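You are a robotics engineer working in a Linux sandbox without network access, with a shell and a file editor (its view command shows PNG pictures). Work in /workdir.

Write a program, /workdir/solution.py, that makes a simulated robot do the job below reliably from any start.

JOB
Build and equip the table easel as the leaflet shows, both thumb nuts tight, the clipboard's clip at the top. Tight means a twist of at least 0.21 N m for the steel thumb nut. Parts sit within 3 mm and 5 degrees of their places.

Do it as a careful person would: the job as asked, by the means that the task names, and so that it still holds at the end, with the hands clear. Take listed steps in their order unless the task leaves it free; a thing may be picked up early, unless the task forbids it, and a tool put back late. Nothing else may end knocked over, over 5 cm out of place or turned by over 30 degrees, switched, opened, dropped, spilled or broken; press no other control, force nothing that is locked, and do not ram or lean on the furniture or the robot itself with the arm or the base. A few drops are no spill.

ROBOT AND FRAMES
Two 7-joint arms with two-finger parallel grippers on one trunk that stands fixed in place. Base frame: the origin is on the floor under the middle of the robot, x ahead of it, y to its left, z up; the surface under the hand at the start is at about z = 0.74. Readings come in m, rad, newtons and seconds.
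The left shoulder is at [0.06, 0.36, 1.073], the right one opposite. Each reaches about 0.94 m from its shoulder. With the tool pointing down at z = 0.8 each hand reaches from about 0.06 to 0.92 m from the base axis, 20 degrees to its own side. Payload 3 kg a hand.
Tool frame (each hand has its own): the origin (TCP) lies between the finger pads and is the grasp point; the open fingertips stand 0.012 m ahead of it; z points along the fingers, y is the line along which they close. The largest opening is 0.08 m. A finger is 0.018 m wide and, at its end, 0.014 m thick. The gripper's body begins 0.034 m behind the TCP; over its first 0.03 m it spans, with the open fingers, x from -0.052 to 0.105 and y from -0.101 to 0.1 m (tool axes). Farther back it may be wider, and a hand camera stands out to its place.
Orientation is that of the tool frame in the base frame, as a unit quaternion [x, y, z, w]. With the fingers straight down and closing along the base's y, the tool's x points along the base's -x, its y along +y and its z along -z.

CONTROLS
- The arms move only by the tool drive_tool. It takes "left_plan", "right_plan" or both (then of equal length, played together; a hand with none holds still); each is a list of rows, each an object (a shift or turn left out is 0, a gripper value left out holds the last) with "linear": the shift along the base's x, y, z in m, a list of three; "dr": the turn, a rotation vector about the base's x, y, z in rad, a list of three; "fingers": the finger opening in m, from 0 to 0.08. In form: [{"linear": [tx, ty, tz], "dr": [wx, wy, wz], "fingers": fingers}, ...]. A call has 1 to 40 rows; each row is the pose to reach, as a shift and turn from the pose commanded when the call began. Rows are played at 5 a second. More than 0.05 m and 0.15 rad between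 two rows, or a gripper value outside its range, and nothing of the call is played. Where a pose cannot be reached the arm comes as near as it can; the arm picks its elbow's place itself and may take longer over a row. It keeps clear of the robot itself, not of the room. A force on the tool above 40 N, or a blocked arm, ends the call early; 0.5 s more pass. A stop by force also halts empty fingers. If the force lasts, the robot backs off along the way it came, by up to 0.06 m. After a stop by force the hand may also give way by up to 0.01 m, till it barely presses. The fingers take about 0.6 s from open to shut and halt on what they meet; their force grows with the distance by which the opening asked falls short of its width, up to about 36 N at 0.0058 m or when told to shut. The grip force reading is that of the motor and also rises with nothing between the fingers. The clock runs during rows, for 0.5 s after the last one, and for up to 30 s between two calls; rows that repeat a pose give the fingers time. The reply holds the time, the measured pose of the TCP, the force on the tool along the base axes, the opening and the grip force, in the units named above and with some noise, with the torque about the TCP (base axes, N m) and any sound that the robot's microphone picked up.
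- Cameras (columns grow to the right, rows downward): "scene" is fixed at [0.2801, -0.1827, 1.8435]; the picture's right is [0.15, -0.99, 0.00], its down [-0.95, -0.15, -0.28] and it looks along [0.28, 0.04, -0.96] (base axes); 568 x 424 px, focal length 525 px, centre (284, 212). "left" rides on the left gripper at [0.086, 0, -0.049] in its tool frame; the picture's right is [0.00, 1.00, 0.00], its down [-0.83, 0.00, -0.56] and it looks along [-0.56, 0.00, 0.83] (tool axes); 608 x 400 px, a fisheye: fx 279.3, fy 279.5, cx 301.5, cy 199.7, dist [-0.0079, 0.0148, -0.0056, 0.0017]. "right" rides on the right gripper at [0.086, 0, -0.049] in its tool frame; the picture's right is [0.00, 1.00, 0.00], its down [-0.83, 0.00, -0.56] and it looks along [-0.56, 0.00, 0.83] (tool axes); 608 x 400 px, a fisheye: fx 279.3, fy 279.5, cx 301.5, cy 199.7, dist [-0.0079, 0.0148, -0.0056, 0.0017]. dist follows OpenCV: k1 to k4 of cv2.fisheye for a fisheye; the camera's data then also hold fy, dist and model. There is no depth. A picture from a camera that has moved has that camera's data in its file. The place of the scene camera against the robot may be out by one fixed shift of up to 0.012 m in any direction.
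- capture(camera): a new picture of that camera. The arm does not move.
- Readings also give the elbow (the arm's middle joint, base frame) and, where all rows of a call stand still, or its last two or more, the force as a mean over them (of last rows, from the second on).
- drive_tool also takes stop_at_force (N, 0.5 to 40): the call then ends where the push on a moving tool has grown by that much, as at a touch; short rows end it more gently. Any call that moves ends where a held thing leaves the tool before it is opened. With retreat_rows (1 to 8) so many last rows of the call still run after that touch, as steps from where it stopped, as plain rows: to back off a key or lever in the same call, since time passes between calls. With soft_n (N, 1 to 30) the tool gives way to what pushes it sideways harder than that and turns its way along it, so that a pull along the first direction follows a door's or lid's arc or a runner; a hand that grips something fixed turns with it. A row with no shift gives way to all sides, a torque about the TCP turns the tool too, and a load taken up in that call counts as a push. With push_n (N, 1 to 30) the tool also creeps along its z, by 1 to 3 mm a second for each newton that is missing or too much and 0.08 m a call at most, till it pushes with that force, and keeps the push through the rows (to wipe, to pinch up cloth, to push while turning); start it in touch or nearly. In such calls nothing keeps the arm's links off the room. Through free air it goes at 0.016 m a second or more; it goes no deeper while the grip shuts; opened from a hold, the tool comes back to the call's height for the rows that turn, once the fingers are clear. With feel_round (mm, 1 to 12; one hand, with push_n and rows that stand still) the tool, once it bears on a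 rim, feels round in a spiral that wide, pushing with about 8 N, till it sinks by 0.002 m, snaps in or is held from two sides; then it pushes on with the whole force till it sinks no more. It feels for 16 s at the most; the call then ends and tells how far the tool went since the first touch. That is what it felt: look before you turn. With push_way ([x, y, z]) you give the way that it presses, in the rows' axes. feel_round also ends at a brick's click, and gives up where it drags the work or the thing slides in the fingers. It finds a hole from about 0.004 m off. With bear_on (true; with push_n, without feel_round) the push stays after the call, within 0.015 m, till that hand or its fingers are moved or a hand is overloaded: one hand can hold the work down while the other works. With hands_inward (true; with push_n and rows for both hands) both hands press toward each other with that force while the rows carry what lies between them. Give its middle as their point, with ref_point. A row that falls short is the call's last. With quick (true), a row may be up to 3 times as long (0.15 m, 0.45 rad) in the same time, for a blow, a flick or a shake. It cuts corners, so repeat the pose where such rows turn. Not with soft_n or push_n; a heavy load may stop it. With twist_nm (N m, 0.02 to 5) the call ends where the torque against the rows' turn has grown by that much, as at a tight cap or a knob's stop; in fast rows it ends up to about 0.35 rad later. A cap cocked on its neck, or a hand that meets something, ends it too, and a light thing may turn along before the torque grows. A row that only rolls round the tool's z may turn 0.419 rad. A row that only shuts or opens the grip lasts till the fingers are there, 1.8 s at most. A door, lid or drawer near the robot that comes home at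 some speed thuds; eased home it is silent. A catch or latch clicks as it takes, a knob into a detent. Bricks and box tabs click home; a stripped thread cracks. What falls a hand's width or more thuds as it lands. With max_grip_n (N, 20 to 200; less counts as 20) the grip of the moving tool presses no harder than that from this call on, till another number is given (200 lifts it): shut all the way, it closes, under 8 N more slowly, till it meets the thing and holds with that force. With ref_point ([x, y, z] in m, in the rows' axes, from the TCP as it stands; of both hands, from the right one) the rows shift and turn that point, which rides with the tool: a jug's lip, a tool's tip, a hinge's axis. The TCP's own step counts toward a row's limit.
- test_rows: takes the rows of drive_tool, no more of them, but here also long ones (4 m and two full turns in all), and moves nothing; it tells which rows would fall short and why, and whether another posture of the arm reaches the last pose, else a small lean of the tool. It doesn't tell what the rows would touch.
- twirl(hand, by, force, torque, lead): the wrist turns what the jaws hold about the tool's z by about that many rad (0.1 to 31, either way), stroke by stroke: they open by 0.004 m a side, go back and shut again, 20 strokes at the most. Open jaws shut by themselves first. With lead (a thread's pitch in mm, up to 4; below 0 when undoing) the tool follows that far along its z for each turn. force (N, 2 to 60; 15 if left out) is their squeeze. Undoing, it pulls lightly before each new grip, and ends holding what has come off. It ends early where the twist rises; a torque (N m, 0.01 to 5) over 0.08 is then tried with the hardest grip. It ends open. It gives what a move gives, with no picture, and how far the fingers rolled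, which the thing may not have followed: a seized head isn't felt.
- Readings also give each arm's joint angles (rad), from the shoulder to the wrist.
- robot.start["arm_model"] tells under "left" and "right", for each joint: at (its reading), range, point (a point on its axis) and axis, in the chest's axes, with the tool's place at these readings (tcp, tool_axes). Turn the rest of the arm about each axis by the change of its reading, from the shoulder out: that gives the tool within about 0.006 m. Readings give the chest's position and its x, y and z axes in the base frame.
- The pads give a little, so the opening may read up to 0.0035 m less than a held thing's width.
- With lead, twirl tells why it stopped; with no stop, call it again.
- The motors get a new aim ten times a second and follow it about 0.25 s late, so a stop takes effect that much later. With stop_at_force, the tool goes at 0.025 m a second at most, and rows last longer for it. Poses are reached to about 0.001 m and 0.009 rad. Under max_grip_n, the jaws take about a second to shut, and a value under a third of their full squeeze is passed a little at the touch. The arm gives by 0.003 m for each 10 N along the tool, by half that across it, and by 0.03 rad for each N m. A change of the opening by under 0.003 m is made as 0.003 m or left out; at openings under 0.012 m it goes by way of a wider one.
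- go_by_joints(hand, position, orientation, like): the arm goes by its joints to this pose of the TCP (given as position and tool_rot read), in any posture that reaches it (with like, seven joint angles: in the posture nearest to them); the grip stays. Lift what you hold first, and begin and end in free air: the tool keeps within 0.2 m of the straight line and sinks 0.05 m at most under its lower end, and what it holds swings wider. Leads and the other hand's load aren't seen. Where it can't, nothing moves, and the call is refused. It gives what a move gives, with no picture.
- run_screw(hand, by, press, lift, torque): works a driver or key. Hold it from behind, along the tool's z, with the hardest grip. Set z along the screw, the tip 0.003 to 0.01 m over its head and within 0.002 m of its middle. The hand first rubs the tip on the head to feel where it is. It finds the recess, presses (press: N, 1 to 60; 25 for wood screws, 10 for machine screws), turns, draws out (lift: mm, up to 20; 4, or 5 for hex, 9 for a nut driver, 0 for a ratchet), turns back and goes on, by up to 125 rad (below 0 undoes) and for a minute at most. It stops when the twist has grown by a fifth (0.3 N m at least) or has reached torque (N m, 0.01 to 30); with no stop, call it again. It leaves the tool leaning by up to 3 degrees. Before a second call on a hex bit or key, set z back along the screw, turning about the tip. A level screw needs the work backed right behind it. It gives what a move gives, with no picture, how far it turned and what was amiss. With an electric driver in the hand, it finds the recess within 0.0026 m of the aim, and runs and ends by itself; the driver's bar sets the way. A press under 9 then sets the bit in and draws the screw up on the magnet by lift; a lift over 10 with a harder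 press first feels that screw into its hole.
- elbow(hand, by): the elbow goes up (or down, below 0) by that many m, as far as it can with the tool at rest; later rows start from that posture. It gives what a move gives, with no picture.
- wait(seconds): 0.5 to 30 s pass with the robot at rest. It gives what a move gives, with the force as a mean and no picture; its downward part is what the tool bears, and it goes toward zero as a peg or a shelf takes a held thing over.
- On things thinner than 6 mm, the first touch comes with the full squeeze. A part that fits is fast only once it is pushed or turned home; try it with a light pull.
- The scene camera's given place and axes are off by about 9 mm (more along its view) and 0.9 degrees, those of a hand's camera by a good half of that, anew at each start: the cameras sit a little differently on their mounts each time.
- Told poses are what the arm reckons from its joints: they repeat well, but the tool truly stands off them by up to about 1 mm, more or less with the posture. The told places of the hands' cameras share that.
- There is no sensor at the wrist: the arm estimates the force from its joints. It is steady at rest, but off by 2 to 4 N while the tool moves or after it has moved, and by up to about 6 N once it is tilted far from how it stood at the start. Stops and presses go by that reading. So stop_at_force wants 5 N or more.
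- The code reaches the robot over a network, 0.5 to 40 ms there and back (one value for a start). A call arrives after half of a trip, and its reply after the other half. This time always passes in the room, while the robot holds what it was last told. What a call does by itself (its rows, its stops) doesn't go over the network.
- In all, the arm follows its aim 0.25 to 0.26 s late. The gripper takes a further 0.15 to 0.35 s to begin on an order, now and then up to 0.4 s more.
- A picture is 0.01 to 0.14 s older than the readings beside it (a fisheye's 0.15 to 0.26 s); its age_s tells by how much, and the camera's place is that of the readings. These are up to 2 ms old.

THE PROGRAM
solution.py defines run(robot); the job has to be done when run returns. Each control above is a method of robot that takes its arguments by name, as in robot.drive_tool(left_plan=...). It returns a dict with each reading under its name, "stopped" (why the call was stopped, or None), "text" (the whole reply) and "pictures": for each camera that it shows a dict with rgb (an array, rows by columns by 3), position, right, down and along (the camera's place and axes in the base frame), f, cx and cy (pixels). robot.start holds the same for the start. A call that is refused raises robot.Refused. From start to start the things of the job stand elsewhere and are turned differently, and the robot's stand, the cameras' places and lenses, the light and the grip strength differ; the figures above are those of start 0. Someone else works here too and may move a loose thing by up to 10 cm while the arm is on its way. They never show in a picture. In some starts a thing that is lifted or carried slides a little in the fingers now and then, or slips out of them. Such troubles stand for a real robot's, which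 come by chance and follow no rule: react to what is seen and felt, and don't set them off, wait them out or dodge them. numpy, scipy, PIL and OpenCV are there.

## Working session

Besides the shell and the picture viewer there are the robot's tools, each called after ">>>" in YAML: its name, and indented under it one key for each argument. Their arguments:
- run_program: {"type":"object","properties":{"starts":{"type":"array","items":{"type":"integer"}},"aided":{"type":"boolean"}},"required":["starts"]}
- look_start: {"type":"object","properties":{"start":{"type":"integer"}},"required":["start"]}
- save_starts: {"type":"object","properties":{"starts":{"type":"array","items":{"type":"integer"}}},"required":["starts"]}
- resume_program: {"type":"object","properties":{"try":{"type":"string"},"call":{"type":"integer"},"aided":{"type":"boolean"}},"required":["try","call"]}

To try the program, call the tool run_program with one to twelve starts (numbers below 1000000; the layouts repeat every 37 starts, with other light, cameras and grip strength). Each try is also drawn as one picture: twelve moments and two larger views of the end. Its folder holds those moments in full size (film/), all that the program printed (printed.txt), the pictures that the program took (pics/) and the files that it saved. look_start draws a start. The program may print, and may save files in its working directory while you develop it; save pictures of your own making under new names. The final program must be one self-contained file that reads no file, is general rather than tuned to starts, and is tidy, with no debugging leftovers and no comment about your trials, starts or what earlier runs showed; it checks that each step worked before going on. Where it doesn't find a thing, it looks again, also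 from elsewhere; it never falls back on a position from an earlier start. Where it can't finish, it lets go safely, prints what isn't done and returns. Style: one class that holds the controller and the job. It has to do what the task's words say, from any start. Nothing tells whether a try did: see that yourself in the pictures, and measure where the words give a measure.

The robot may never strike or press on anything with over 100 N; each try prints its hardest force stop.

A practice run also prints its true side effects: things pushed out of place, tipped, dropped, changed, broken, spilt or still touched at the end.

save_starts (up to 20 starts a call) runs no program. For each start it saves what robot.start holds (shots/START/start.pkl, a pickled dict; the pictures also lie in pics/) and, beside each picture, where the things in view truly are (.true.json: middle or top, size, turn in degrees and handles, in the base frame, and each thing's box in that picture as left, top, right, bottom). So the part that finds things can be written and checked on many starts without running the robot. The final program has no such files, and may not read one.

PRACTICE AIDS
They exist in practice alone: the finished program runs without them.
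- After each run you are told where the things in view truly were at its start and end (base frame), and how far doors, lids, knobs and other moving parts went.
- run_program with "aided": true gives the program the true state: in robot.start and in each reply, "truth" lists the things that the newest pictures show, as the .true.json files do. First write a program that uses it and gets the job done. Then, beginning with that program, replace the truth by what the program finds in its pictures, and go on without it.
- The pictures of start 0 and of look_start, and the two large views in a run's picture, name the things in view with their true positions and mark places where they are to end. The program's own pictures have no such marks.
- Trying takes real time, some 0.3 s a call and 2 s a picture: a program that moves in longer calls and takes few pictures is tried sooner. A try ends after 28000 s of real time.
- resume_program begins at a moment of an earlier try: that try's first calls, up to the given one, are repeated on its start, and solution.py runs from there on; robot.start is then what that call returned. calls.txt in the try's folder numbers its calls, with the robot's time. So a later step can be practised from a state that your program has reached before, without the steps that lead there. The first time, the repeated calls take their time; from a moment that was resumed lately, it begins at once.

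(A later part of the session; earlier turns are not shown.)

```bash
cd /workdir; cat src/d_arm.py src/d_grips.py src/d_stances.py
```

```text
# ---------------------------------------------------------------- arms and hands

DOWN = pose(rotation=np.diag([-1.0, 1.0, -1.0]))
OPEN = 0.08
TIP = 12.3


def box_skin(xs, ys, zs, pitch):
    """Points on the faces of a box given in millimetres."""
    points = grid(*(np.linspace(a, b, int(np.ceil((b - a) / pitch)) + 1) for a, b in (xs, ys, zs)))
    return points[np.any((points == points.min(0)) | (points == points.max(0)), 1)] * MM


def fingertip_shape():
    """The outlines of the black pads of the open hand."""
    lines = [((8.7, 49.4, -4), (8.7, 49.25, 9), (0, -1, 0)), ((8.7, 42.5, 9.9), (8.7, 48.5, 9.9), (0, 0, -1)),
             ((7, 48.2, -5.5), (-7, 48.2, -5.5), (0, -1, 0)), ((-8.7, 40.5, -5.2), (-8.7, 47.5, -5.4), (0, 0, 1)),
             ((-8.7, 39.9, -5), (-8.7, 39.9, 0.5), (0, 1, 0))]
    edges = np.vstack([line(a, b, 1.2, dark) for a, b, dark in lines])
    return shape([], [edges, edges * [*np.tile([1, -1, 1], 3), -1]])


FINGERTIPS = fingertip_shape()
PALM = hull(np.vstack([grid((-20, 20), (-101, 101), [-34]), grid((-28, 28), (-103, 103), (-48, -100))]) * MM)
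BODY_SKIN = np.vstack([box_skin((-20, 20), (-101, 101), (-48, -34), 7), box_skin((-31, 31), (-103, 103), (-100, -48), 9),
                       box_skin((-52, -28), (-17, 17), (-75, -40), 8), box_skin((30, 105), (-20, 20), (-78, -34), 8),
                       *(ring_points(52, z, 24) for z in range(-200, -99, 14))])
FINGER_SKIN = np.vstack([box_skin((-9, 9), (0, 14), (-6, 9), 3.6), box_skin((-10, 10), (8, 20), (-15, -8), 5),
                         box_skin((-10.5, 10.5), (12, 26.5), (-34, -17), 5.5)])
TIP_SKIN = grid(np.linspace(-8.7, 8.7, 5), np.linspace(0, 13, 5), [TIP]) * MM
BALL = unit(grid(*[steps(2, 1)] * 3)[np.abs(grid(*[steps(2, 1)] * 3)).max(1) == 2])


def both_fingers(points, opening):
    points = points + (0, opening / 2, 0)
    return np.vstack([points, points * (1, -1, 1)])


def finger_solids(opening):
    tip = grid((-9, 9), (0, 14), (-6.5, TIP))
    shank = np.vstack([grid((-9, 9), (6, 14), [-5]), grid((-10.5, 10.5), (12, 26.5), (-24, -35))])
    return [hull(half) for corners in (tip, shank) for half in np.split(both_fingers(corners * MM, opening), 2)]


def posture(arm, T):
    """How an arm with its elbow up stands for a tool pose, or for an array of them."""
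    def across(v, axis):
        return unit(v - axis * np.sum(v * axis, -1, keepdims=True))

    upper, lower = 0.3266, 0.3928
    axis = T[..., :3, 2]
    flange = T[..., :3, 3] - 0.207 * axis - arm.shoulder
    outward = across(flange * (1, 1, 0), axis)
    for _ in range(5):
        wrist = flange - 0.088 * outward
        stretch = norm(wrist, axis=-1, keepdims=True)
        dip = 0.212 + np.arccos(np.clip((stretch ** 2 + lower ** 2 - upper ** 2) / (2 * stretch * lower), -1, 1))
        forearm = unit(wrist) * np.cos(dip) - across(UP, unit(wrist)) * np.sin(dip)
        outward = unit(outward + 2 * across(forearm, axis))
    roll = arm.side * np.arctan2(np.sum(np.cross(outward, T[..., :3, 0]) * axis, -1), -np.sum(outward * T[..., :3, 0], -1))
    swivel = np.sum(unit(np.cross(UP, wrist)) * np.cross(outward, axis), -1)
    return Record(wrist=wrist + arm.shoulder, forearm=forearm, stretch=stretch[..., 0], roll=wrap(roll + 0.785),
                  bend=np.arccos(np.sum(forearm * axis, -1)), swivel=np.arccos(np.clip(swivel, -1, 1)))


def strain(arm, T):
    """How near a tool pose takes the arm to its limits: nil well inside them, infinite beyond."""
    p = posture(arm, T)
    shares = np.array([(p.stretch - 0.66) / 0.05, (0.55 - p.bend) / 0.3, (np.abs(p.roll) - 2.0) / 0.6,
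                       (p.swivel - 0.9) / 0.7, (0.36 - p.stretch) / 0.08, (-arm.side * T[..., 1, 3] - 0.15) / 0.18])
    return np.where(shares.max(0) > 1, np.inf, np.sum(np.maximum(shares, 0) ** 2, 0))


def arm_skin(arm, T):
    """Points on the hand's body, the wrist and the forearm's end."""
    p = posture(arm, T)
    return np.vstack([apply(T, BODY_SKIN)] + [p.wrist - back * p.forearm + 0.075 * BALL for back in (0, 0.07, 0.14)])


def leeway(arm, T, opening, solids):
    """What the hand has to spare from the solids, beyond the least that it needs; below zero it would touch."""
    if clearance(apply(T, both_fingers(TIP_SKIN, opening)), solids, MM) < 0.2 * MM:
        return -1.0
    fingers = clearance(apply(T, both_fingers(FINGER_SKIN, opening)), solids, 12 * MM) - 1.2 * MM
    return fingers if fingers < 0 else min(fingers, clearance(arm_skin(arm, T), solids, 14 * MM) - 3 * MM)


def tool_pose(position, axis, heading):
    """The tool pointing along an axis; with the heading nil its camera is on the robot's side."""
    return pose(position) @ align(-UP, axis) @ turn(z=heading) @ DOWN


def heading_of(arm, T):
    """A pose's heading, counted so that the wrist turns between any two headings without meeting its stop."""
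    heading = yaw_of(align(T[:3, 2], -UP) @ T @ DOWN)
    return heading + 2 * np.pi * np.round((radial(arm, T[:3, 3]) + arm.side * (posture(arm, T).roll - 0.785) - heading) / (2 * np.pi))


def radial(arm, point):
    return np.arctan2(point[1] - arm.shoulder[1], point[0] - arm.shoulder[0])


def blend(arm, A, B, share, turn_share):
    """The pose a share of the way from A to B, turned by another share; a cup in the hand tilts no more than it must."""
    a, b = heading_of(arm, A), heading_of(arm, B)
    mean = A + turn_share * (B - A)
    T = tool_pose((A + share * (B - A))[:3, 3], unit(mean[:3, 2]), a + turn_share * (b - a))
    if arm.load and arm.load.kind in CUPS:
        T = about(T[:3, 3], align((T @ arm.load.in_hand)[:3, 2], unit((mean @ arm.load.in_hand)[:3, 2]))) @ T
    return T


def between(arm, A, B, stride, swing=0.13):
    """Poses that lead from A to B, the latter included."""
    angle = abs(heading_of(arm, B) - heading_of(arm, A)) + angle_between(A[:3, 2], B[:3, 2])
    count = np.ceil(max(norm(B[:3, 3] - A[:3, 3]) / stride, angle / swing, 1))
    return [blend(arm, A, B, t, t) for t in np.arange(1, count + 1) / count]


def thinned(poses, stride, swing=0.14):
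    """Leaves out the first pose and those that lie on the straight line between their neighbours."""
    kept, skipped = poses[:1], []
    for T, following in zip(poses[1:], poses[2:]):
        chord = (following - kept[-1])[:3, 3]
        skipped.append((T - kept[-1])[:3, 3])
        if (norm(chord) > stride or norm(untwist(following @ inv(kept[-1]))[3:]) > swing
                or norm(np.cross(skipped, unit(chord)), axis=1).max() > 1.5 * MM):
            kept, skipped = kept + [T], []
    return kept[1:] + poses[-1:]
# ---------------------------------------------------------------- grips and seats

def grips(width, spots, headings, leans=range(-36, 37, 6), force=36, cost=0.0, back=0.0):
    """Tool poses in a part's frame.

    A spot is (x, y, height of the fingertips) in mm; the first is the best.  The TCP stays back from it by so many mm.
    """
    rows = []
    for rank, (x, y, z) in enumerate(spots):
        for heading, lean in grid(headings, leans):
            height = z + (TIP - back) * np.cos(lean * DEG) + 9 * abs(np.sin(lean * DEG))
            rows.append(Record(T=place(x, y, height, heading) @ turn(y=lean * DEG) @ DOWN @ shift(z=-back * MM), force=force,
                               width=width * MM, cost=cost + 0.25 * np.sqrt(rank) + (lean / 24) ** 2))
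    return rows


def overturned(kind):
    return about(middle_of(kind), turn(y=np.pi))


ALL_ROUND = np.arange(0, 360, 15)
CHEEK_SPOTS = [(10, 0, 42), (10, 0, 50)]
STRIP_SPOTS = [(0, y, z) for z in (-2, 1) for y in (0, -20, 20, -40, 40)]
NUT_SKEW = grips(26.6, [(0, 0, 0.8)], ALL_ROUND, (-45, 45), back=5)
GRIPS = {"cheek": grips(12, CHEEK_SPOTS, [180]) + grips(12, CHEEK_SPOTS, [0], cost=0.8),
         "bar": grips(24, STRIP_SPOTS, (-90, 90)),
         "slat": grips(28, STRIP_SPOTS, (-90, 90)),
         "ledge": grips(32, STRIP_SPOTS, (-90, 90)),
         "washer": grips(22, [(0, 0, 0.9)], ALL_ROUND, range(-24, 25, 12)),
         "nut": grips(26.6, [(0, 0, 6.5), (0, 0, 2)], ALL_ROUND, range(-36, 37, 12)) + NUT_SKEW
         + [Record(**{**vars(grip), "T": overturned("nut") @ grip.T}) for grip in NUT_SKEW],
         "peg": grips(13.6, [(0, 0, 12), (0, 0, 16)], ALL_ROUND, range(-36, 37, 12))
         + grips(13.6, [(0, 0, 6)], ALL_ROUND, (-45, 45), back=13),
         "clipboard": grips(9.5, [(58.2, 0, 10)], (-90, 90)) + grips(29, [(58.2, 0, 10)], (0, 180), range(-42, 43, 6), cost=0.5),
         "tape": grips(54, [(0, 0, 3), (0, 0, 8)], ALL_ROUND, range(-24, 25, 12), force=25),
         **{kind: grips(50, [(0, 0, 24), (0, 0, 30)], ALL_ROUND, range(-24, 25, 8), force=20) for kind in CUPS}}
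# Poses to drag a flat part: the shut fingers press on its top; the ledge is pinched by its lip, however the hand leans.
DRAGS = {"washer": grips(0, [(0, 0, 5)], ALL_ROUND, range(-24, 25, 12)),
         **{kind: grips(0, [(0, y, z) for y in (0, 20, -20, 42, -42)], (0, 180, -12, 168, 12, 192), range(-48, 49, 6))
            for kind, z in (("bar", 12), ("slat", 10))},
         "ledge": [Record(T=place(-13, y, 26) @ turn(y=-lean * DEG) @ turn(z=heading * DEG) @ DOWN, width=30 * MM,
                          cost=(lean / 12) ** 2 + abs(y) / 100)
                   for y, lean, heading in grid(steps(105, 21), np.arange(0, 31, 3), (-90, 90))]}
# Grips by which the plate is slid: on the wall between its recesses, or on a part that is mounted.
HANDLES = {"plate": grips(24, [(-40, -164, -10)], (-90, 90), range(-30, 31, 10)),
           "cheek": grips(12, [(-55, 0, 18), (10, 0, 42)], (0, 180), range(-30, 31, 10)),
           "ledge": grips(8.5, [(-11.75, y, z) for z in (12, 18) for y in (35, 0, 70, -35)], (-90, 90), range(-30, 31, 10))}


def alike(kind):
    """The turns that leave a part as it was."""
    angles = ALL_ROUND if kind in ROUND else (0, 180) if kind in ("bar", "slat") else (0,)
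    return [place(yaw=a) for a in angles]


def make_joint(name, kind, seat, entry, hosts=()):
    """A part's place in the plate's frame, how far it sinks in there (mm), and the joints that carry it."""
    return Record(name=name, kind=kind, seat=seat, entry=entry * MM, hosts=hosts)


CHEEKS = ("left cheek", "right cheek")
SIDES = (("left", 1), ("right", -1))
JOINTS = [*(make_joint(f"{name} cheek", "cheek", place(0, 70 * side), 11) for name, side in SIDES),
          make_joint("clamp bar", "bar", place(STUD_X, 0, 16), STUD_TOP - 16),
          *(make_joint(f"{name} washer", "washer", place(STUD_X, STUD_Y * side, 28), STUD_TOP - 28) for name, side in SIDES),
          *(make_joint(f"{name} nut", "nut", place(STUD_X, STUD_Y * side, 39), STUD_TOP - 39) for name, side in SIDES),
          make_joint("middle slat", "slat", on_slope(DOWELS[1]), 7.5, CHEEKS),
          make_joint("top slat", "slat", on_slope(DOWELS[2]), 7.5, CHEEKS),
          make_joint("ledge", "ledge", on_slope(DOWELS[0]), 7.5, CHEEKS),
          *(make_joint(f"{name} peg", "peg", on_slope(DOWELS[2]) @ place(0, 107 * side, 1), 9, ("top slat",)) for name, side in SIDES),
          make_joint("clipboard", "clipboard", on_slope(DOWELS[0]) @ place(62.5, 0, 10), 18, ("ledge",)),
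          make_joint("tape", "tape", place(80, -164), 20),
          make_joint("yellow cup", "yellow cup", place(-2, -164, -12), 12),
          make_joint("blue cup", "blue cup", place(-78, -164, -12), 12)]
NUT_SEAT, NUT_GRIP, PITCH = 33 * MM, 19.5 * MM, 1.0 * MM
NUT_JOINTS = [joint for joint in JOINTS if joint.kind == "nut"]
# ---------------------------------------------------------------- stances of the plate
# Where the studs or the post are out of reach, the plate is slid and turned on the mat for a while.

STANCE_AXES = np.arange(-180, 16, 5), np.arange(-100, 61, 5), np.arange(-5, 91, 2.5)
STANCES = np.array([place(x, y, 0, yaw) for x, y, yaw in grid(*STANCE_AXES)]).reshape(*map(len, STANCE_AXES), 4, 4)
STRIDES = norm(grid(*[(-1, 0, 1)] * 3), axis=1).reshape(3, 3, 3)
PLATE_RIM = rectangle((-112, 124.6), (-198, 122), 0, 8)[:, :3]
# Points of the plate that must stay over the mat, since parts are pressed in there.
PLATE_LOADS = np.array([(x * MM, y * MM, 0, 1) for x, y in ((STUD_X, STUD_Y), (38, 107), (-50, 0), (-40, -164))])


def stance_of(T):
    return np.r_[T[:2, 3] / MM, yaw_of(T) / DEG]


def nearest_stance(T):
    return tuple(np.abs(axis - value).argmin() for axis, value in zip(STANCE_AXES, stance_of(T)))


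def in_plate_way(plates, T, kind):
    """For each pose of the plate, whether a round thing at T is too near it."""
    offset = apply(T, middle_of(kind))[:2] - plates[..., :2, 3]
    local = np.einsum("...ji,...j->...i", plates[..., :2, :2], offset) - PLATE.solids[0].middle[:2]
    outside = np.maximum(np.abs(local) - np.ptp(PLATE_RIM, axis=0)[:2] / 2, 0)
    radius = SHAPES[kind].solids[0].radius if T[2, 2] < 0.99 else np.abs(SHAPES[kind].edges[:, 0]).max()
    return norm(outside, axis=-1) < radius + 7 * MM


def wrenching(way, point):
    """The largest twist that a hand at a point of the plate needs to slide it along a way, for each newton of its friction."""
    centre, spread = np.array([6, -25, 0]) * MM, 0.11
    moves = np.array([untwist(pose(-centre) @ inv(A) @ B @ pose(centre)) for A, B in zip(way, way[1:])])
    forces = unit(moves[:, [0, 1, 5]] * (1, 1, spread))
    return np.abs(spread * forces[:, 2] + np.cross(centre - point, forces * (1, 1, 0))[:, 2]).max()


def plate_way(cost, goal, start):
    """Poses that lead from the start to a stance, down the slope of the cost and smoothed."""
    padded, cells = np.pad(cost, 1, constant_values=np.inf), [np.array(goal)]
    while cost[tuple(cells[-1])] > 0:
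        around = padded[tuple(slice(i, i + 3) for i in cells[-1])] + np.where(STRIDES > 0, STRIDES, np.inf)
        cells.append(cells[-1] + np.unravel_index(around.argmin(), around.shape) - 1)
    way = np.array([[axis[i] for axis, i in zip(STANCE_AXES, cell)] for cell in cells[::-1]])
    way = np.vstack([stance_of(start), ndimage.uniform_filter1d(way, 3, axis=0, mode="nearest")[1:-1], way[-1]])
    return np.array([place(x, y, 0, yaw) for x, y, yaw in way])
```

```bash
cd /workdir; cat src/e_control.py
```

```text
# ---------------------------------------------------------------- the robot and its job

class EaselJob:
    """Drives the robot, keeps track of the parts and builds the easel.

    A step that fails raises RuntimeError with the reason.
    """

    def __init__(self, robot):
        self.robot = robot
        start = robot.start
        self.arms = []
        for name, side in (("left", 1), ("right", -1)):
            shoulder = start["chest position"] + np.array(start["arm_model"][name]["point"][0]) @ start["chest axes"]
            self.arms.append(Record(name=name, side=side, shoulder=shoulder, load=None, parked=False))
        self.stand = self.plate = None
        self.things, self.lost, self.doubted, self.tight = [], [], [], set()
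        self.ready, self.checked, self.restored = False, False, 0
        self.note(start)
        for arm in self.arms:
            arm.mount = inv(arm.tool) @ make_view(start["pictures"][arm.name]).T

    # ------------------------------------------------------------ moving

    def note(self, reply):
        for arm in self.arms:
            rotation = Rotation.from_quat(reply[arm.name + "_tool_rot"]).as_matrix()
            arm.tool = pose(reply[arm.name + "_position"], rotation)
            arm.opening = reply[arm.name + "_gripper_width"]
            arm.force = np.array(reply[arm.name + "_wrist_force"])
            arm.moment = np.array(reply[arm.name + "_moment"])
            if arm.load:
                arm.load.T = arm.tool @ arm.load.in_hand
        if "thud" in reply.get("heard", ""):
            self.doubt_all()
        return reply

    def drive(self, arm, poses, fingers=None, **options):
        """Plays the poses as rows.  Gives the reason if the arm was stopped."""
        origin, arm.parked = arm.tool, False
        while poses:
            rows = []
            for T in poses[:40]:
                rotation = untwist(T @ inv(origin))[3:]
                if norm(rotation) > 2.9:
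                    break
                rows.append({"linear": (T - origin)[:3, 3].tolist(), "dr": rotation.tolist()})
            if fingers is not None:
                rows[0]["fingers"] = float(np.clip(fingers, 0, OPEN))
            reply = self.note(self.robot.drive_tool(**{arm.name + "_plan": rows}, **options))
            origin, poses, fingers = poses[len(rows) - 1], poses[len(rows):], None
            if arm.load and ("left the tool" in str(reply["stopped"]) or arm.opening < arm.load.width - 4 * MM):
                thing, arm.load = arm.load, None
                self.forget(thing)
                self.go(arm, shift(z=0.03) @ arm.tool, stride=0.01, fingers=thing.width + 0.01)
                raise RuntimeError(f"the {thing.kind} slipped out of the fingers")
            if reply["stopped"]:
                return reply["stopped"]
            if any("out of reach" in key for key in reply):
                return "out of reach"
        return None

    def go(self, arm, *goals, stride=0.04, rest=2, **options):
        """Goes through the goals in straight lines and comes to rest."""
        poses, start = [], arm.tool
        for goal in goals:
            poses += between(arm, start, goal, stride) + [goal]
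            start = goal
        return self.drive(arm, poses + [start] * (rest - 1), **options)

    def set_fingers(self, arm, opening, **options):
        self.drive(arm, [arm.tool] * 3, opening, **options)

    def solids(self, *without):
        """All that stands in the way, but for the things named and those in the hands."""
        skip = {id(thing) for thing in (*without, *(arm.load for arm in self.arms))}
        placed = [s for thing in self.things if id(thing) not in skip for s in moved(thing.T, SHAPES[thing.kind].solids)]
        return moved(self.stand, STAND.solids + [TABLE_TOP]) + moved(self.plate, PLATE.solids) + placed

    def gap(self, arm, T, opening, solids):
        """What the hand and its load have to spare at a pose."""
        room = leeway(arm, T, opening, solids)
        return min(room, distance(SHAPES[arm.load.kind], T @ arm.load.in_hand, solids)) if arm.load else room

    def skim(self, arm, way, level, opening, solids):
        """The way between its two ends, raised to the level and over all that lies beneath; None if that isn't free or in reach."""
        ends = [(T, self.gap(arm, T, opening, solids) - 0.5 * MM) for T in (way[0], way[-1])]

        def apart(T, end):
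            return norm((T - end)[:3, 3]) + 0.1 * norm(untwist(T @ inv(end))[3:])

        def free(T, margin):
            return self.gap(arm, T, opening, solids) >= min(margin, *(room + 0.1 * apart(T, end) for end, room in ends))

        flat, heights = [shift(z=-T[2, 3]) @ T for T in way], []
        for T in flat:
            low, high = level, level if free(shift(z=level) @ T, 8 * MM) else level + 0.192
            while high - low > 4 * MM:
                middle = (low + high) / 2
                low, high = (low, middle) if free(shift(z=middle) @ T, 8 * MM) else (middle, high)
            heights.append(high)
        heights[0], heights[-1] = max(heights[0], way[0][2, 3]), max(heights[-1], way[-1][2, 3])
        steps_apart = np.abs(np.subtract.outer(*[np.arange(len(way))] * 2))
        heights = np.max(np.array(heights) - 0.018 * np.maximum(steps_apart - 1, 0), 1)
        corners = [way[0]] + [shift(z=z) @ T for z, T in zip(heights, flat)] + [way[-1]]
        dense = [T for A, B in zip(corners, corners[1:]) if apart(A, B) > 1e-6 for T in between(arm, A, B, 0.012, 0.065)]
        inner = [T for T in dense if min(apart(T, end) for end, _ in ends) > 0.02]
        if all(np.isfinite(strain(arm, T)) and free(T, 2 * MM) for T in inner):
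            return dense or [way[-1]]
        return None

    def route(self, arm, goal, opening):
        """A free way to the goal: for an empty hand well above the table, for a load as low as can be."""
        solids, start = self.solids(), arm.tool
        lower, higher = sorted((start[2, 3], goal[2, 3]))
        span = norm((goal - start)[:2, 3])
        levels = [lower] if arm.load else [max(higher, min(self.stand[2, 3] + 0.1, higher + 0.2 * span)), lower]
        for back in (0, 0.04, 0.1, 0.2):
            for level in levels:
                found = []
                for share in (0.5, 0.9, 0.1) if arm.load else (0.5,):
                    middle = blend(arm, start, goal, 0.5, share)
                    middle[:2, 3] += back * unit((arm.shoulder - middle[:3, 3])[:2])
                    way = [start] + between(arm, start, middle, 0.012, 0.065) + between(arm, middle, goal, 0.012, 0.065)
                    found.append(self.skim(arm, way, level, opening, solids))
                if any(found):
                    return min(filter(None, found), key=lambda poses: sum(T[2, 3] - lower + 0.01 for T in poses))
        raise RuntimeError(f"the {arm.name} hand has no free way")

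    def travel(self, arm, goal, fingers=None):
        """Takes a hand to a pose round all that is known, once the other hand is out of its way."""
        for other in self.arms:
            if other is not arm and not other.parked:
                self.park(other)
        self.follow(arm, goal, fingers)

    def follow(self, arm, goal, fingers=None):
        poses = self.route(arm, goal, arm.opening if fingers is None else max(fingers, arm.opening))
        stopped = self.drive(arm, thinned([arm.tool] + poses, 0.025 if arm.load else 0.045) + [goal] * 3, fingers)
        if stopped:
            raise RuntimeError(f"the {arm.name} hand didn't arrive: {stopped}")

    def park(self, arm):
        self.follow(arm, tool_pose((0.44, 0.52 * arm.side, 1.0), -UP, 0))
        arm.parked = True

    # ------------------------------------------------------------ looking

    def look(self, arm):
        view = make_view(self.robot.capture(camera=arm.name)["pictures"][arm.name])
        view.tool, view.T = arm.tool, arm.tool @ arm.mount
        view.blinds = moved(arm.tool, finger_solids(arm.opening) + [PALM])
        return view

    def viewpoint(self, arms, target, distance, steep=0.7, unlike=()):
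        """An arm and a pose from which its camera sees the target, from above rather, and not along the ways given."""
        solids, options = self.solids(), []
        for arm in arms:
            ray = arm.mount[:3, 2] + 0.15 * arm.mount[:3, 1]
            turns = np.array([turn(z=heading) @ turn(y=lean) @ DOWN for heading, lean in grid(np.arange(0, 360, 30), steps(36, 12)) * DEG])
            ways = turns[:, :3, :3] @ unit(ray)
            turns[:, :3, 3] = target - distance * ways - turns[:, :3, :3] @ arm.mount[:3, 3]
            cost = 2 * strain(arm, turns) + steep * np.arccos(-ways[:, 2].clip(-1, 1)) + np.arccos(-turns[:, 2, 2].clip(-1, 1))
            cost += 0.05 * norm(turns - arm.tool, axis=(1, 2)) + 0.3 * arm.parked
            cost += sum(4 * np.maximum(0.7 - norm(ways - way, axis=1), 0) for way in unlike)
            options += [(c, arm, T) for c, T in zip(cost, turns) if np.isfinite(c)]
        for _, arm, T in sorted(options, key=lambda option: option[0]):
            blocked = hidden((T @ arm.mount)[:3, 3], target[None], [s for s in solids if clearance(target[None], [s]) > 3 * MM], 0)
            if not blocked[0] and self.gap(arm, T, OPEN, solids) > 8 * MM:
                return arm, T
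        return None

    def look_at(self, target, distance, arms=None, **wishes):
        """A new view of the target; it comes from farther away if need be."""
        for extra in (0, 0.05, 0.12, 0.2):
            found = self.viewpoint(arms or self.arms, np.asarray(target), distance + extra, **wishes)
            if found:
                arm, T = found
                self.travel(arm, T, None if arm.load else OPEN)
                return self.look(arm)
        raise RuntimeError("a place is out of the cameras' reach")

    def find_kit(self):
        """Finds the plate from above, then the cameras' true places on the hands."""
        kit = joined((np.eye(4), PLATE), *((T, SHAPES[kind]) for kind, T in RACKED))
        racked = kit.solids[len(PLATE.solids):]
        for x, y in ((0.46, 0.2), (0.54, 0.3), (0.42, 0.14)):
            views = []
            for arm in self.arms:
                self.go(arm, tool_pose((x, y * arm.side, 1.06), -UP, -0.25 * arm.side), rest=3, fingers=OPEN)
            for arm in self.arms:
                views.append(self.look(arm))
                self.find_fingertips(arm, views[-1])
            guess = plate_guess(views, 0.765)
            poses = search(views, kit, [guess @ turn(z=a) for a in steps(12, 1.5) * DEG], grid(*[steps(0.06, 0.005)] * 2, [0]), width=2)
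            found = best_fit(views, kit, poses, (15, 15, 10, 0.3, 0.3, 2), reaches=(6, 4, 3, 2))
            if found.support > 0.45:
                break
        else:
            raise RuntimeError("the kit wasn't found")
        self.stand = self.plate = levelled(found.T)
        self.things = [Record(kind=kind, T=self.stand @ T, seat=None, joint=None) for kind, T in RACKED + [("leaflet", place(140, -70))]]
        results, seen = [], []
        for arm, view in zip(self.arms, views):
            target = apply(self.plate, (-0.02, 0.04 * arm.side - 0.04, 0))
            shown = [view]
            for _ in range(2):
                shown.append(self.look_at(target, 0.24, [arm], unlike=[v.T[:3, 2] for v in shown[1:]]))
            results.append(calibrate(shown, self.plate, moved(self.plate, racked)))
            if results[-1].support < 0.6:
                raise RuntimeError(f"the {arm.name} camera couldn't be calibrated")
            arm.mount = results[-1].mount
            seen += shown
        change = levelled((results[0].T + results[1].T) / 2) @ inv(self.stand)
        self.stand = self.plate = change @ self.stand
        for thing in self.things:
            thing.T = change @ thing.T
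        poses = [self.stand @ place(170, -70, 0, yaw) for yaw in steps(9, 1.5)]
        poses = search(seen, LEAFLET, poses, grid(steps(0.06, 0.004), steps(0.18, 0.004), [0]), self.solids(self.things[-1]), width=2)
        found = best_fit(seen, LEAFLET, poses, (10, 10, 0.5, 0.1, 0.3, 2), self.solids(self.things[-1]), (6, 4, 3, 2))
        if found.support > 0.5:
            self.things[-1].T = found.T
        self.ready = True

    def find_fingertips(self, arm, view):
        """Shifts the camera on its mount so that the fingertips are where it sees them."""
        bare = Record(**{**vars(view), "blinds": []})
        poses = search([bare], FINGERTIPS, [arm.tool], grid(*[steps(0.021, 0.0015)] * 3), width=2)
        found = best_fit([bare], FINGERTIPS, poses, (3, 3, 3, 0.01, 0.01, 0.5))
        if found.support > 0.6:
            arm.mount = inv(found.T) @ view.T
            view.T = arm.tool @ arm.mount

    # ------------------------------------------------------------ finding loose parts

    def missing(self):
        wanted = [joint.kind for joint in JOINTS]
        return {kind for kind in wanted if wanted.count(kind) > sum(thing.kind == kind for thing in self.things)}

    def forget(self, thing):
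        self.things = [other for other in self.things if other is not thing]
        self.doubted = [other for other in self.doubted if other is not thing]
        self.lost.append(thing)
        if thing.joint:
            self.tight.discard(thing.joint.name)

    def lay(self, thing, T):
        """Notes where a loose thing lies; on the plate it rides along."""
        seat = inv(self.plate) @ T
        rides = clearance(apply(seat, middle_of(thing.kind))[None] * (1, 1, 0), PLATE.solids[:1]) < MM
        thing.T, thing.seat, thing.joint = T, seat if rides else None, None

    def adopt(self, kind, found, views):
        """Takes a fit for a missing part if it is sure or if a closer look bears it out."""
        def fits_in(T):
            others = [s for thing in self.things for s in moved(thing.T, SHAPES[thing.kind].solids)]
            middle = apply(T, middle_of(kind))
            return clearance(middle[None], others) > 2 * MM and clearance(middle[None], self.solids()) > -2 * MM

        if kind not in self.missing() or found.support < 0.55 or not fits_in(found.T):
            return
        spot = apply(found.T, middle_of(kind))
        views = showing(views, spot, self.solids())
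        ways = [unit(spot - view.T[:3, 3]) for view in views]
        spread = max((angle_between(a, b) for a in ways for b in ways), default=0)
        if found.support < 0.88 or found.count < 30 or spread < 0.3 or found.T[2, 2] < 0.995:
            closer = []
            for _ in range(2):
                closer.append(self.look_at(spot, 0.16 if kind in ROUND else 0.22, unlike=[view.T[:3, 2] for view in closer]))
                found = (identify(kind, spot, closer, self.solids(), span=8 * MM) if kind in ROUND
                         else fit(closer, SHAPES[kind], found.T, (4, 4, 4, 5, 5, 3), self.solids(), (6, 4, 3, 2, 1.5)))
                self.trace("closer " + kind, closer[0], SHAPES[kind], found, found.T, self.solids())
                if found.support < 0.55:
                    return
            if found.support < 0.7 or found.count < 20 or not fits_in(found.T):
                return
        self.trace("found", kind, mm(inv(self.stand) @ found.T), round(found.support, 2), round(found.count))
        self.things.append(Record(kind=kind))
        self.lay(self.things[-1], found.T)

    def spot_parts(self, views):
        """Adds the missing parts that the views show: first those that stand upright."""
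        for thing in self.lost:
            if thing.kind in self.missing() - ROUND:
                near = sorted(views, key=lambda view: norm((view.T - thing.T)[:3, 3]))[:2]
                for found in sorted(trace_long_part(thing, near, self.solids()), key=lambda found: -found.support)[:4]:
                    self.adopt(thing.kind, found, near)
        for may_tilt, least in ((False, 0.8), (True, 0.55)):
            solids, tried, fits = self.solids(), [], []
            patches = [patch for view in views for patch in strange_patches(view, solids, self.missing() & ROUND)]
            for patch in sorted(patches, key=lambda patch: patch.odds):
                earlier = [other.spot for other in tried if other.kind == patch.kind]
                if len(earlier) < 14 and all(norm(spot - patch.spot) > 8 * MM for spot in earlier):
                    tried.append(patch)
                    fits.append((patch.kind, identify(patch.kind, patch.spot, showing(views, patch.spot, solids), solids, may_tilt)))
            for kind, found in sorted(fits, key=lambda item: -item[1].support * item[1].count / (item[1].count + 4))[:14]:
                if found.support > least:
                    self.adopt(kind, found, views)

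    def find_missing(self):
        """Looks where lost parts were last, then over the whole mat and beyond it."""
        last = [apply(thing.T, middle_of(thing.kind)) for thing in self.lost]
        front = [(-120, -200), (-160, 0), (-150, 200), (-140, 400), (20, 277), (30, -230), (-150, -350)]
        wider = [(120, 420), (-120, 520), (100, 180), (-30, 0), (-210, 100), (-210, -100), (130, -200), (-120, -520), (60, -480)]
        for targets, distance in ((last, 0.2), (last, 0.28), (front, 0.26), (wider, 0.26), (front, 0.2)):
            views = []
            for target in targets if self.missing() else []:
                target = target if len(target) == 3 else apply(self.stand, np.array([*target, MAT]) * MM)
                target = np.r_[target[:2], max(self.stand[2, 3] + MAT * MM, floor_under(target, self.solids()))]
                views.append(self.look_at(target, distance))
            if views:
                self.spot_parts(views)
        if self.missing():
            raise RuntimeError("not found: " + ", ".join(sorted(self.missing())))
        self.lost = []
```

```bash
cd /workdir; cat src/f_handle.py
```

```text
    # ------------------------------------------------------------ planning

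    def jaws_for(self, arm, T, width, solids):
        """The widest useful opening with which the hand can come in to a grip, or None."""
        if all(leeway(arm, T @ shift(z=-back), width + 4 * MM, solids) >= 0 for back in (0, 0.012, 0.03)):
            for spare in (16 * MM, 10 * MM, 6 * MM):
                if all(leeway(arm, T @ shift(z=-back), width + spare, solids) >= 0 for back in (0, 0.012, 0.03)):
                    return width + spare
            return width + 4 * MM
        return None

    def plan(self, thing, goal, start=None, arms=None, without=()):
        """The easiest way for one hand to take a thing and set it down at a goal, or None.

        With a start the thing is taken as lying there.  If it is in a hand, that grip is kept.
        """
        holder = next((arm for arm in self.arms if arm.load is thing and start is None), None)
        table = [Record(T=inv(thing.in_hand), width=holder.opening, cost=0)] if holder else GRIPS[thing.kind]
        poses = np.array([thing.T if start is None else start] + [goal @ S for S in alike(thing.kind)])
        tools = shift(z=1.5 * MM if holder else 0) @ poses[:, None] @ np.array([grip.T for grip in table])
        slant = np.arccos(-tools[..., 2, 2].clip(-1, 1))
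        solids, options, known = self.solids(thing, *without), [], {}
        for arm in [holder] if holder else arms or self.arms:
            effort = strain(arm, tools) + strain(arm, shift(z=0.04) @ tools) + np.where(slant < 64 * DEG, 0.5 * slant ** 2, np.inf)
            total = effort[1:] + (0.1 * norm(tools[1:] - tools[0], axis=(2, 3)) if holder else effort[0])
            total += np.array([grip.cost for grip in table]) + 0.1 * arm.parked
            options += [(total[i, g], arm, i + 1, g) for i, g in np.argwhere(np.isfinite(total))]

        def jaws(arm, i, g):
            key = arm.name, (tools[i, g].round(5) + 0.0).tobytes()
            if key not in known:
                around = solids + moved(poses[i], SHAPES[thing.kind].solids) * (not holder)
                known[key] = self.jaws_for(arm, tools[i, g], table[g].width, around)
            return known[key]

        for cost, arm, i, g in sorted(options, key=lambda option: option[0]):
            opening = holder.opening if holder else jaws(arm, 0, g)
            if opening and jaws(arm, i, g):
                return Record(cost=cost, thing=thing, arm=arm, grip=table[g], goal=poses[i], jaws=opening, release=jaws(arm, i, g))
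        return None

    # ------------------------------------------------------------ measuring

    def in_view(self, *without):
        """All that can hide something from a camera."""
        held = [arm.load for arm in self.arms if arm.load and not any(arm.load is thing for thing in without)]
        return self.solids(*without) + [s for thing in held for s in moved(thing.T, SHAPES[thing.kind].solids)]

    def mounted(self, *names):
        """The parts that are in their joints: all, or those of the joints named."""
        return [thing for thing in self.things if thing.joint and (not names or thing.joint.name in names)]

    def doubt_all(self):
        """Marks for a check all parts that merely lie on the easel and aren't covered by the clipboard."""
        covered = ("middle slat", "top slat") if self.mounted("clipboard") else ()
        self.doubted = [thing for thing in self.mounted() if thing.joint.hosts and thing.joint.name not in covered]

    def set_plate(self, T):
        self.plate = T
        for thing in self.things:
            if thing.seat is not None:
                thing.T = T @ thing.seat

    def measure_easel(self, view, spread=2.0):
        """Corrects the pose of the plate with all that is on it, if the view shows enough of them.

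        The plate is looked for nearby if it has been pushed.
        """
        parts = self.mounted()
        easel = joined((np.eye(4), PLATE), *((thing.seat, SHAPES[thing.kind]) for thing in parts))
        others = [s for s in self.in_view(*parts) if min(norm(s.middle - apply(self.plate, own.middle)) for own in PLATE.solids) > 1e-6]
        if len(visible_edges(view, easel, self.plate, others)) < 120:
            return
        flat = shift(z=self.stand[2, 3] - self.plate[2, 3]) @ levelled(self.plate)
        spreads = spread, spread, 0.8, 0.2, 0.2, spread / 3
        found = fit([view], easel, self.plate, spreads, others, (3 * spread, 4, 2.5, 1.5), prior=flat)
        if found.support < 0.65:
            poses = [about(view.tool[:3, 3], turn(z=a)) @ flat for a in steps(12, 1) * DEG]
            poses = search([view], easel, poses, grid(*[steps(0.015, 0.0015)] * 2, [0]), others)
            found = max(found, best_fit([view], easel, poses, spreads, others, (5, 3, 2, 1.5)), key=lambda result: result.support)
        self.trace("easel", view, easel, found, self.plate, others)
        if found.support < 0.5:
            raise RuntimeError("the easel isn't seen where it was")
        self.set_plate(found.T)

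    def measure_load(self, arm, view):
        """Corrects the pose of a held part.  It is taken to sit fast unless it has plainly slid or turned between the pads."""
        thing = arm.load
        model, others, loose = joined((thing.in_hand, SHAPES[thing.kind])), self.in_view(thing), (2, 0.5, 1, 0.5, 3, 0.5)
        found = fit([view], model, arm.tool, (0.6, 0.15, 0.12, 0.25, 0.35, 0.3), others, (4, 2.5, 1.5))
        if found.support < 0.8 or norm((found.T - arm.tool)[:3, 3]) > 0.9 * MM:
            shifts = grid(steps(0.016, 0.001), [0], np.arange(-0.004, 0.016, 0.001)) @ arm.tool[:3, :3].T
            poses = search([view], model, [arm.tool @ turn(y=a) for a in steps(30, 3) * DEG], shifts, others, keep=5)
            for starts, reaches in (([arm.tool], (6, 4, 2.5, 1.5)), (poses, (4, 2.5, 1.5))):
                slid = best_fit([view], model, starts, loose, others, reaches)
                found = slid if slid.support > found.support + 0.06 and slid.count > found.count else found
        self.trace("load", view, model, found, arm.tool, others)
        if found.support < 0.5:
            raise RuntimeError(f"the {thing.kind} isn't seen in the hand")
        thing.T = found.T @ thing.in_hand
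        thing.in_hand = inv(arm.tool) @ thing.T

    def measure_thing(self, thing, views, spread=(3, 3, 0.7, 0.7, 0.7, 2), reaches=(6, 4, 2.5, 1.5)):
        """Corrects the pose of a thing.  Tells whether it was seen."""
        found = fit(views, SHAPES[thing.kind], thing.T, spread, self.in_view(thing), reaches)
        self.trace(thing.kind, views[0], SHAPES[thing.kind], found, thing.T, self.in_view(thing))
        if found.support > 0.6:
            thing.T = found.T
        return found.support > 0.6

    def check_place(self, thing, arm):
        """Makes sure that a loose thing lies where it is thought to be; else it counts as lost."""
        if not self.measure_thing(thing, [self.look(arm)]):
            self.forget(thing)
            raise RuntimeError(f"the {thing.kind} isn't where it was")
        self.lay(thing, thing.T)

    def seat_of(self, joint, like=None):
        """Where a joint's part belongs, given where its hosts are; of the equal poses the one most like that given."""
        seat = self.plate @ joint.seat
        hosts = self.mounted(*joint.hosts) if joint.hosts else []
        if hosts:
            offsets, pins = [], []
            for host in hosts:
                nominal = min((self.plate @ host.joint.seat @ S for S in alike(host.kind)), key=lambda T: norm(T - host.T))
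                pins.append((0, host.joint.seat[1, 3], 0))
                offsets.append(apply(inv(seat) @ host.T @ inv(nominal) @ seat, pins[-1]) - pins[-1])
            yaw = (offsets[-1][0] - offsets[0][0]) / (pins[0][1] - pins[-1][1]) if len(hosts) > 1 else 0
            seat = seat @ pose(np.mean(offsets, 0)) @ turn(z=yaw)
        if like is not None and joint.kind in ROUND:
            return seat @ turn(z=yaw_of(inv(seat) @ like))
        return seat if like is None else min((seat @ S for S in alike(joint.kind)), key=lambda T: norm(T - like))

    def measure_seat(self, joint, view):
        """Corrects the poses of the easel and of the parts that carry a joint."""
        self.measure_easel(view)
        for host in self.mounted(*joint.hosts) if joint.hosts else []:
            if self.measure_thing(host, [view], (0.6, 0.6, 0.3, 0.5, 0.2, 0.3), (4, 2.5, 1.5)):
                host.seat = inv(self.plate) @ host.T
            elif joint.kind == "peg":
                self.doubted.append(host)
                raise RuntimeError(f"the {host.joint.name} isn't seen in its place")

    def measure_joint(self, joint, arm):
        """Measures the held part and, unless that hides it, its seat in the same picture.  Gives the seat."""
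        view = self.look(arm)
        if joint.kind != "clipboard":
            self.measure_seat(joint, view)
        self.measure_load(arm, view)
        return self.seat_of(joint, arm.load.T)

    def misfit(self, thing, joint):
        """How far a part is from its seat, as a share of what is allowed."""
        error = untwist(inv(self.seat_of(joint, thing.T)) @ thing.T)
        self.trace("sits", error)
        if joint.kind == "nut":
            error[2] = max(0, error[2] - 3.5 * MM) if error[2] > 0 else min(0, error[2] + joint.seat[2, 3] - NUT_SEAT)
        return max(norm(error[:3]) / (2.4 * MM), norm(error[3:]) / (4 * DEG))

    def sits_well(self, thing, joint, views):
        """Whether the views show a part in its joint."""
        spread = (1, 1, 1, 1, 1, 1) if len(views) == 1 else (2, 2, 2, 3, 3, 2)
        return self.measure_thing(thing, views, spread) and self.misfit(thing, joint) < 1

    def verify(self, thing, joint, views):
        """Checks that a part is in its joint, with up to two closer looks; else it counts as lost, with all that it carries."""
        expected = thing.T
        for looks in range(3):
            if views and self.sits_well(thing, joint, views):
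                seat = inv(self.plate) @ self.seat_of(joint, thing.T)
                thing.joint, thing.seat = joint, thing.seat if joint.name in self.tight else seat
                return self.set_plate(self.plate)
            if looks < 2:
                thing.T, reach = expected, 0.16 if thing.kind in ROUND else 0.24
                views = [self.look_at(apply(expected, middle_of(thing.kind)), reach, unlike=[view.T[:3, 2] for view in views])] + views[:looks]
                self.measure_easel(views[0])
        for other in [thing] + [other for other in self.mounted() if joint.name in other.joint.hosts]:
            self.forget(other)
        raise RuntimeError(f"the {joint.name} doesn't sit in its place")

    def trace(self, *items):
        pass

    # ------------------------------------------------------------ handling

    def creep(self, arm, goal, force=6, stride=1.5 * MM):
        """Goes slowly to a pose.  Tells whether something stopped the hand."""
        return bool(self.go(arm, goal, stride=stride, rest=2, stop_at_force=force))

    def pick(self, plan):
        arm, grip, thing = plan.arm, plan.grip, plan.thing
        self.travel(arm, thing.T @ grip.T @ shift(z=-0.035), plan.jaws)
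        self.check_place(thing, arm)
        goal = thing.T @ grip.T
        self.go(arm, goal @ shift(z=-0.028), rest=1)
        if self.creep(arm, goal, 8, 5 * MM) and norm((arm.tool - goal)[:3, 3]) > 2 * MM:
            self.go(arm, arm.tool @ shift(z=-0.035), stride=0.012)
            self.forget(thing)
            raise RuntimeError(f"the hand met something at the {thing.kind}")
        self.set_fingers(arm, 0, max_grip_n=grip.force)
        if not -4.5 * MM < arm.opening - grip.width < 3 * MM:
            self.release(arm, plan.jaws)
            self.forget(thing)
            raise RuntimeError(f"the {thing.kind} wasn't caught")
        thing.in_hand = inv(arm.tool) @ thing.T
        thing.in_hand[1, 3] = inv(grip.T)[1, 3]
        arm.load, thing.seat, thing.width = thing, None, arm.opening
        out = thing.T[:3, 2] if thing.T[2, 2] > 0.9 else UP
        self.go(arm, pose(0.018 * out) @ arm.tool, stride=6 * MM, rest=3)
        self.measure_load(arm, self.look(arm))

    def aim(self, arm, goal):
        """The tool's pose that puts its load at a goal."""
        return goal @ inv(arm.load.in_hand)

    def release(self, arm, opening):
        arm.load = None
        self.set_fingers(arm, opening)
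        self.go(arm, arm.tool @ shift(z=-0.035), stride=0.012, rest=3)

    def set_down(self, plan):
        """Puts the held thing on a free spot."""
        arm, thing = plan.arm, plan.thing
        self.travel(arm, self.aim(arm, shift(z=0.016) @ plan.goal))
        self.measure_load(arm, self.look(arm))
        self.go(arm, self.aim(arm, shift(z=0.008) @ plan.goal), stride=5 * MM, rest=1)
        self.creep(arm, self.aim(arm, shift(z=-0.5 * MM) @ plan.goal))
        self.release(arm, plan.release)
        self.lay(thing, plan.goal)
        self.check_place(thing, arm)

    def hover(self, joint, arm, above):
        """Brings the held part to a pose given in its seat's frame, measuring both anew after each move.  Gives the seat."""
        for _ in range(5):
            seat = self.measure_joint(joint, arm)
            error = untwist(inv(seat @ above) @ arm.load.T)
            self.trace("error", error)
            if norm(error[:2]) < 0.55 * MM and norm(error[3:]) < 0.7 * DEG and -1.5 * MM < error[2] < 4 * MM:
                break
            if norm(error[3:]) > 5 * DEG and not self.plan(arm.load, seat):
                raise RuntimeError(f"the {joint.kind} has turned in the fingers")
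            self.go(arm, self.aim(arm, seat @ above), stride=5 * MM, rest=3)
        return seat

    def press_in(self, joint, arm, seat):
        """Lowers the held part into its seat; where it catches on the rim it is felt in."""
        for force in (6, 9):
            self.creep(arm, self.aim(arm, seat @ shift(z=-MM)), force)
            self.trace("after", untwist(inv(seat) @ arm.load.T), arm.force)
            if (inv(seat) @ arm.load.T)[2, 3] < 1.8 * MM:
                return
        self.drive(arm, [arm.tool] * 2, push_n=8, push_way=(-seat[:3, 2]).tolist(), feel_round=3)
        self.trace("felt", untwist(inv(seat) @ arm.load.T), self.robot.last["text"][-300:], arm.force)

    def ease_in(self, joint, arm, seat):
        """Lowers a peg step by step, as the slat's free end bears no force.  Gives up as soon as the slat is seen to tip."""
        slat = self.mounted(*joint.hosts)[0]
        fulcrum = seat @ place(0, -np.sign(joint.seat[1, 3]) * 31, -1)
        model = joined((inv(fulcrum) @ slat.T, SHAPES[slat.kind]))
        for depth in np.array([-0.5, 0.7, 1.9, 3.1, 4.3]) * MM:
            self.go(arm, self.aim(arm, seat @ shift(z=joint.entry - depth)), stride=1.5 * MM, rest=3)
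            view, others = self.look(arm), self.in_view(slat)
            found = best_fit([view], model, [fulcrum @ turn(x=a) for a in steps(3, 1.5) * DEG], (0.5, 0.5, 0.15, 2, 0.2, 0.3), others)
            self.trace("tip", view, model, found, fulcrum, others)
            self.trace("step", untwist(inv(seat) @ arm.load.T), arm.force)
            if found.support < 0.6 or abs(untwist(inv(fulcrum) @ found.T)[3]) > 1.3 * DEG:
                self.go(arm, pose((depth + 4 * MM) * seat[:3, 2]) @ arm.tool, stride=MM, rest=3)
                return False
        self.go(arm, self.aim(arm, seat @ shift(z=0.6 * MM)), stride=1.5 * MM, rest=3)
        return True

    def insert(self, joint, plan):
        """Puts the held part into its seat.

        Further tries with a peg are shifted along the line of sight, where the picture tells least.
        The clipboard comes down a little short of the lip and is slid against it.
        """
        arm, thing = plan.arm, plan.thing
        aside = shift(x=2.5 * MM if joint.kind == "clipboard" else 0)
        above = aside @ shift(z=joint.entry + 4 * MM)
        self.travel(arm, self.aim(arm, plan.goal @ above @ shift(z=3 * MM)))
        for offset in np.array([0, 0, 1, -1, 2, -2]) * MM:
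            seat = self.hover(joint, arm, above)
            if joint.kind != "peg":
                self.press_in(joint, arm, seat @ aside)
            elif not self.ease_in(joint, arm, pose(offset * np.cross(arm.tool[:3, 1], -seat[:3, 2])) @ seat):
                continue
            if joint.kind == "clipboard":
                self.go(arm, self.aim(arm, seat @ shift(x=-0.5 * MM)), stride=MM)
            seat = self.measure_joint(joint, arm)
            error = untwist(inv(seat) @ thing.T)
            self.trace("seated", error)
            if error[2] < (3.5 if joint.kind == "nut" else 2.2) * MM and norm(error[:2]) < 2.5 * MM and norm(error[3:]) < 3 * DEG:
                return seat
            self.go(arm, self.aim(arm, seat @ above @ shift(*error[:2], 2 * MM)), stride=4 * MM, rest=3)
        raise RuntimeError(f"the {joint.name} didn't go into its seat")

    def mount(self, joint, plan):
        """Puts a part into its joint and checks that it sits there."""
        arm, thing = plan.arm, plan.thing
        if not arm.load:
            if joint.kind == "clipboard":
                self.travel(arm, plan.goal @ plan.grip.T @ shift(z=-0.05), OPEN)
                self.measure_seat(joint, self.look(arm))
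            self.pick(plan)
            plan = self.plan(thing, self.seat_of(joint))
            if not plan:
                raise RuntimeError(f"the {thing.kind} doesn't lie well in the fingers")
        seat = self.insert(joint, plan)
        self.release(arm, plan.release)
        self.lay(thing, seat)
        views = [] if joint.kind == "clipboard" else [self.look(arm)]
        for view in views:
            self.measure_easel(view)
        self.verify(thing, joint, views)

    # ------------------------------------------------------------ the nuts

    def stroke(self, arm, axis, solids):
        """The best run of tool poses, in the frame of a nut on an axis, through which a hand can turn it clockwise."""
        best = None
        for lean in (0, 5, -5, 10, -10):
            tools = np.array([place(yaw=-a) @ shift(z=NUT_GRIP) @ turn(y=lean * DEG) @ DOWN for a in np.arange(0, 720, 7.5)])
            effort = strain(arm, axis @ tools)
            able = [np.isfinite(e) and leeway(arm, axis @ T, 36 * MM, solids) >= -MM for e, T in zip(effort[:48], tools)] * 2
            for first in range(48):
                count = (able[first:first + 23] + [False]).index(False)
                if count >= 8:
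                    cost = 30 / count + effort[first:first + count].mean() + (lean / 7) ** 2
                    if not best or cost < best.cost:
                        best = Record(cost=cost, arm=arm, tools=tools[first:first + count])
        return best

    def tighten(self, nut):
        """Runs a nut down its stud stroke by stroke.

        It is tight once it stands on its washer and three strokes in a row have at once met a twist
        well above the one asked for, or once the pads have slipped round it for two turns.
        """
        stud = nut.joint.seat[:2, 3]
        plans = [self.stroke(arm, self.plate @ shift(*stud, NUT_SEAT), self.solids(nut)) for arm in self.arms]
        if not any(plans):
            raise RuntimeError(f"no hand can turn the {nut.joint.name}")
        plan = min(filter(None, plans), key=lambda plan: plan.cost)
        arm, height, firm, slipped, axis = plan.arm, nut.seat[2, 3], 0, 0.0, None
        self.trace("stroke", arm.name, len(plan.tools), mm(plan.tools[0] @ DOWN))
        self.travel(arm, self.plate @ shift(*stud, height + 0.02) @ plan.tools[0], 36 * MM)
        for _ in range(70):
            view = self.look(arm)
            self.measure_easel(view)
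            if not self.measure_thing(nut, [view], (0.3, 0.3, 0.7 if axis is not None else 2, 0.1, 0.1, 0), (5, 3, 2, 1.5)):
                self.release(arm, 36 * MM)
                self.doubted.append(nut)
                raise RuntimeError(f"the {nut.joint.name} isn't seen on its stud")
            height = np.clip((inv(self.plate) @ nut.T)[2, 3], NUT_SEAT, STUD_TOP * MM)
            nut.seat = shift(*stud, height)
            if height < NUT_SEAT + 1.5 * MM and (firm >= 3 or slipped > 4 * np.pi):
                break
            if axis is None or norm(apply(self.plate, (*stud, 0))[:2] - axis[:2, 3]) > 2 * MM:
                axis = self.plate @ shift(*stud) if axis is None else pose(apply(self.plate, (*stud, 0)), axis[:3, :3])
                self.go(arm, axis @ shift(z=height) @ plan.tools[0], stride=5 * MM)
            self.set_fingers(arm, 0, max_grip_n=200)
            start = heading_of(arm, arm.tool)
            rows = [axis @ shift(z=max(NUT_SEAT, height - 0.5 * MM) - 0.02 * i * PITCH) @ T for i, T in enumerate(plan.tools[1:])]
            stopped = self.drive(arm, rows[:7] if firm else rows, twist_nm=0.42 if firm >= 2 else 0.3)
            turned = start - heading_of(arm, arm.tool)
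            self.trace("turned", round(turned, 2), round(height / MM, 1), arm.moment[2], bool(stopped), firm, round(slipped, 1))
            firm = firm + 1 if stopped and turned < 0.8 else 0
            slipped += turned * (height < NUT_SEAT + 0.7 * MM)
            self.drive(arm, [arm.tool] * 2, 36 * MM)
            nut.seat = shift(*stud, max(NUT_SEAT, height - PITCH * turned / (2 * np.pi)))
            self.go(arm, axis @ shift(z=nut.seat[2, 3]) @ plan.tools[0], rest=3)
        else:
            raise RuntimeError(f"the {nut.joint.name} didn't get tight")
        self.tight.add(nut.joint.name)
        self.go(arm, shift(z=0.03) @ arm.tool, stride=0.01, rest=3)
```

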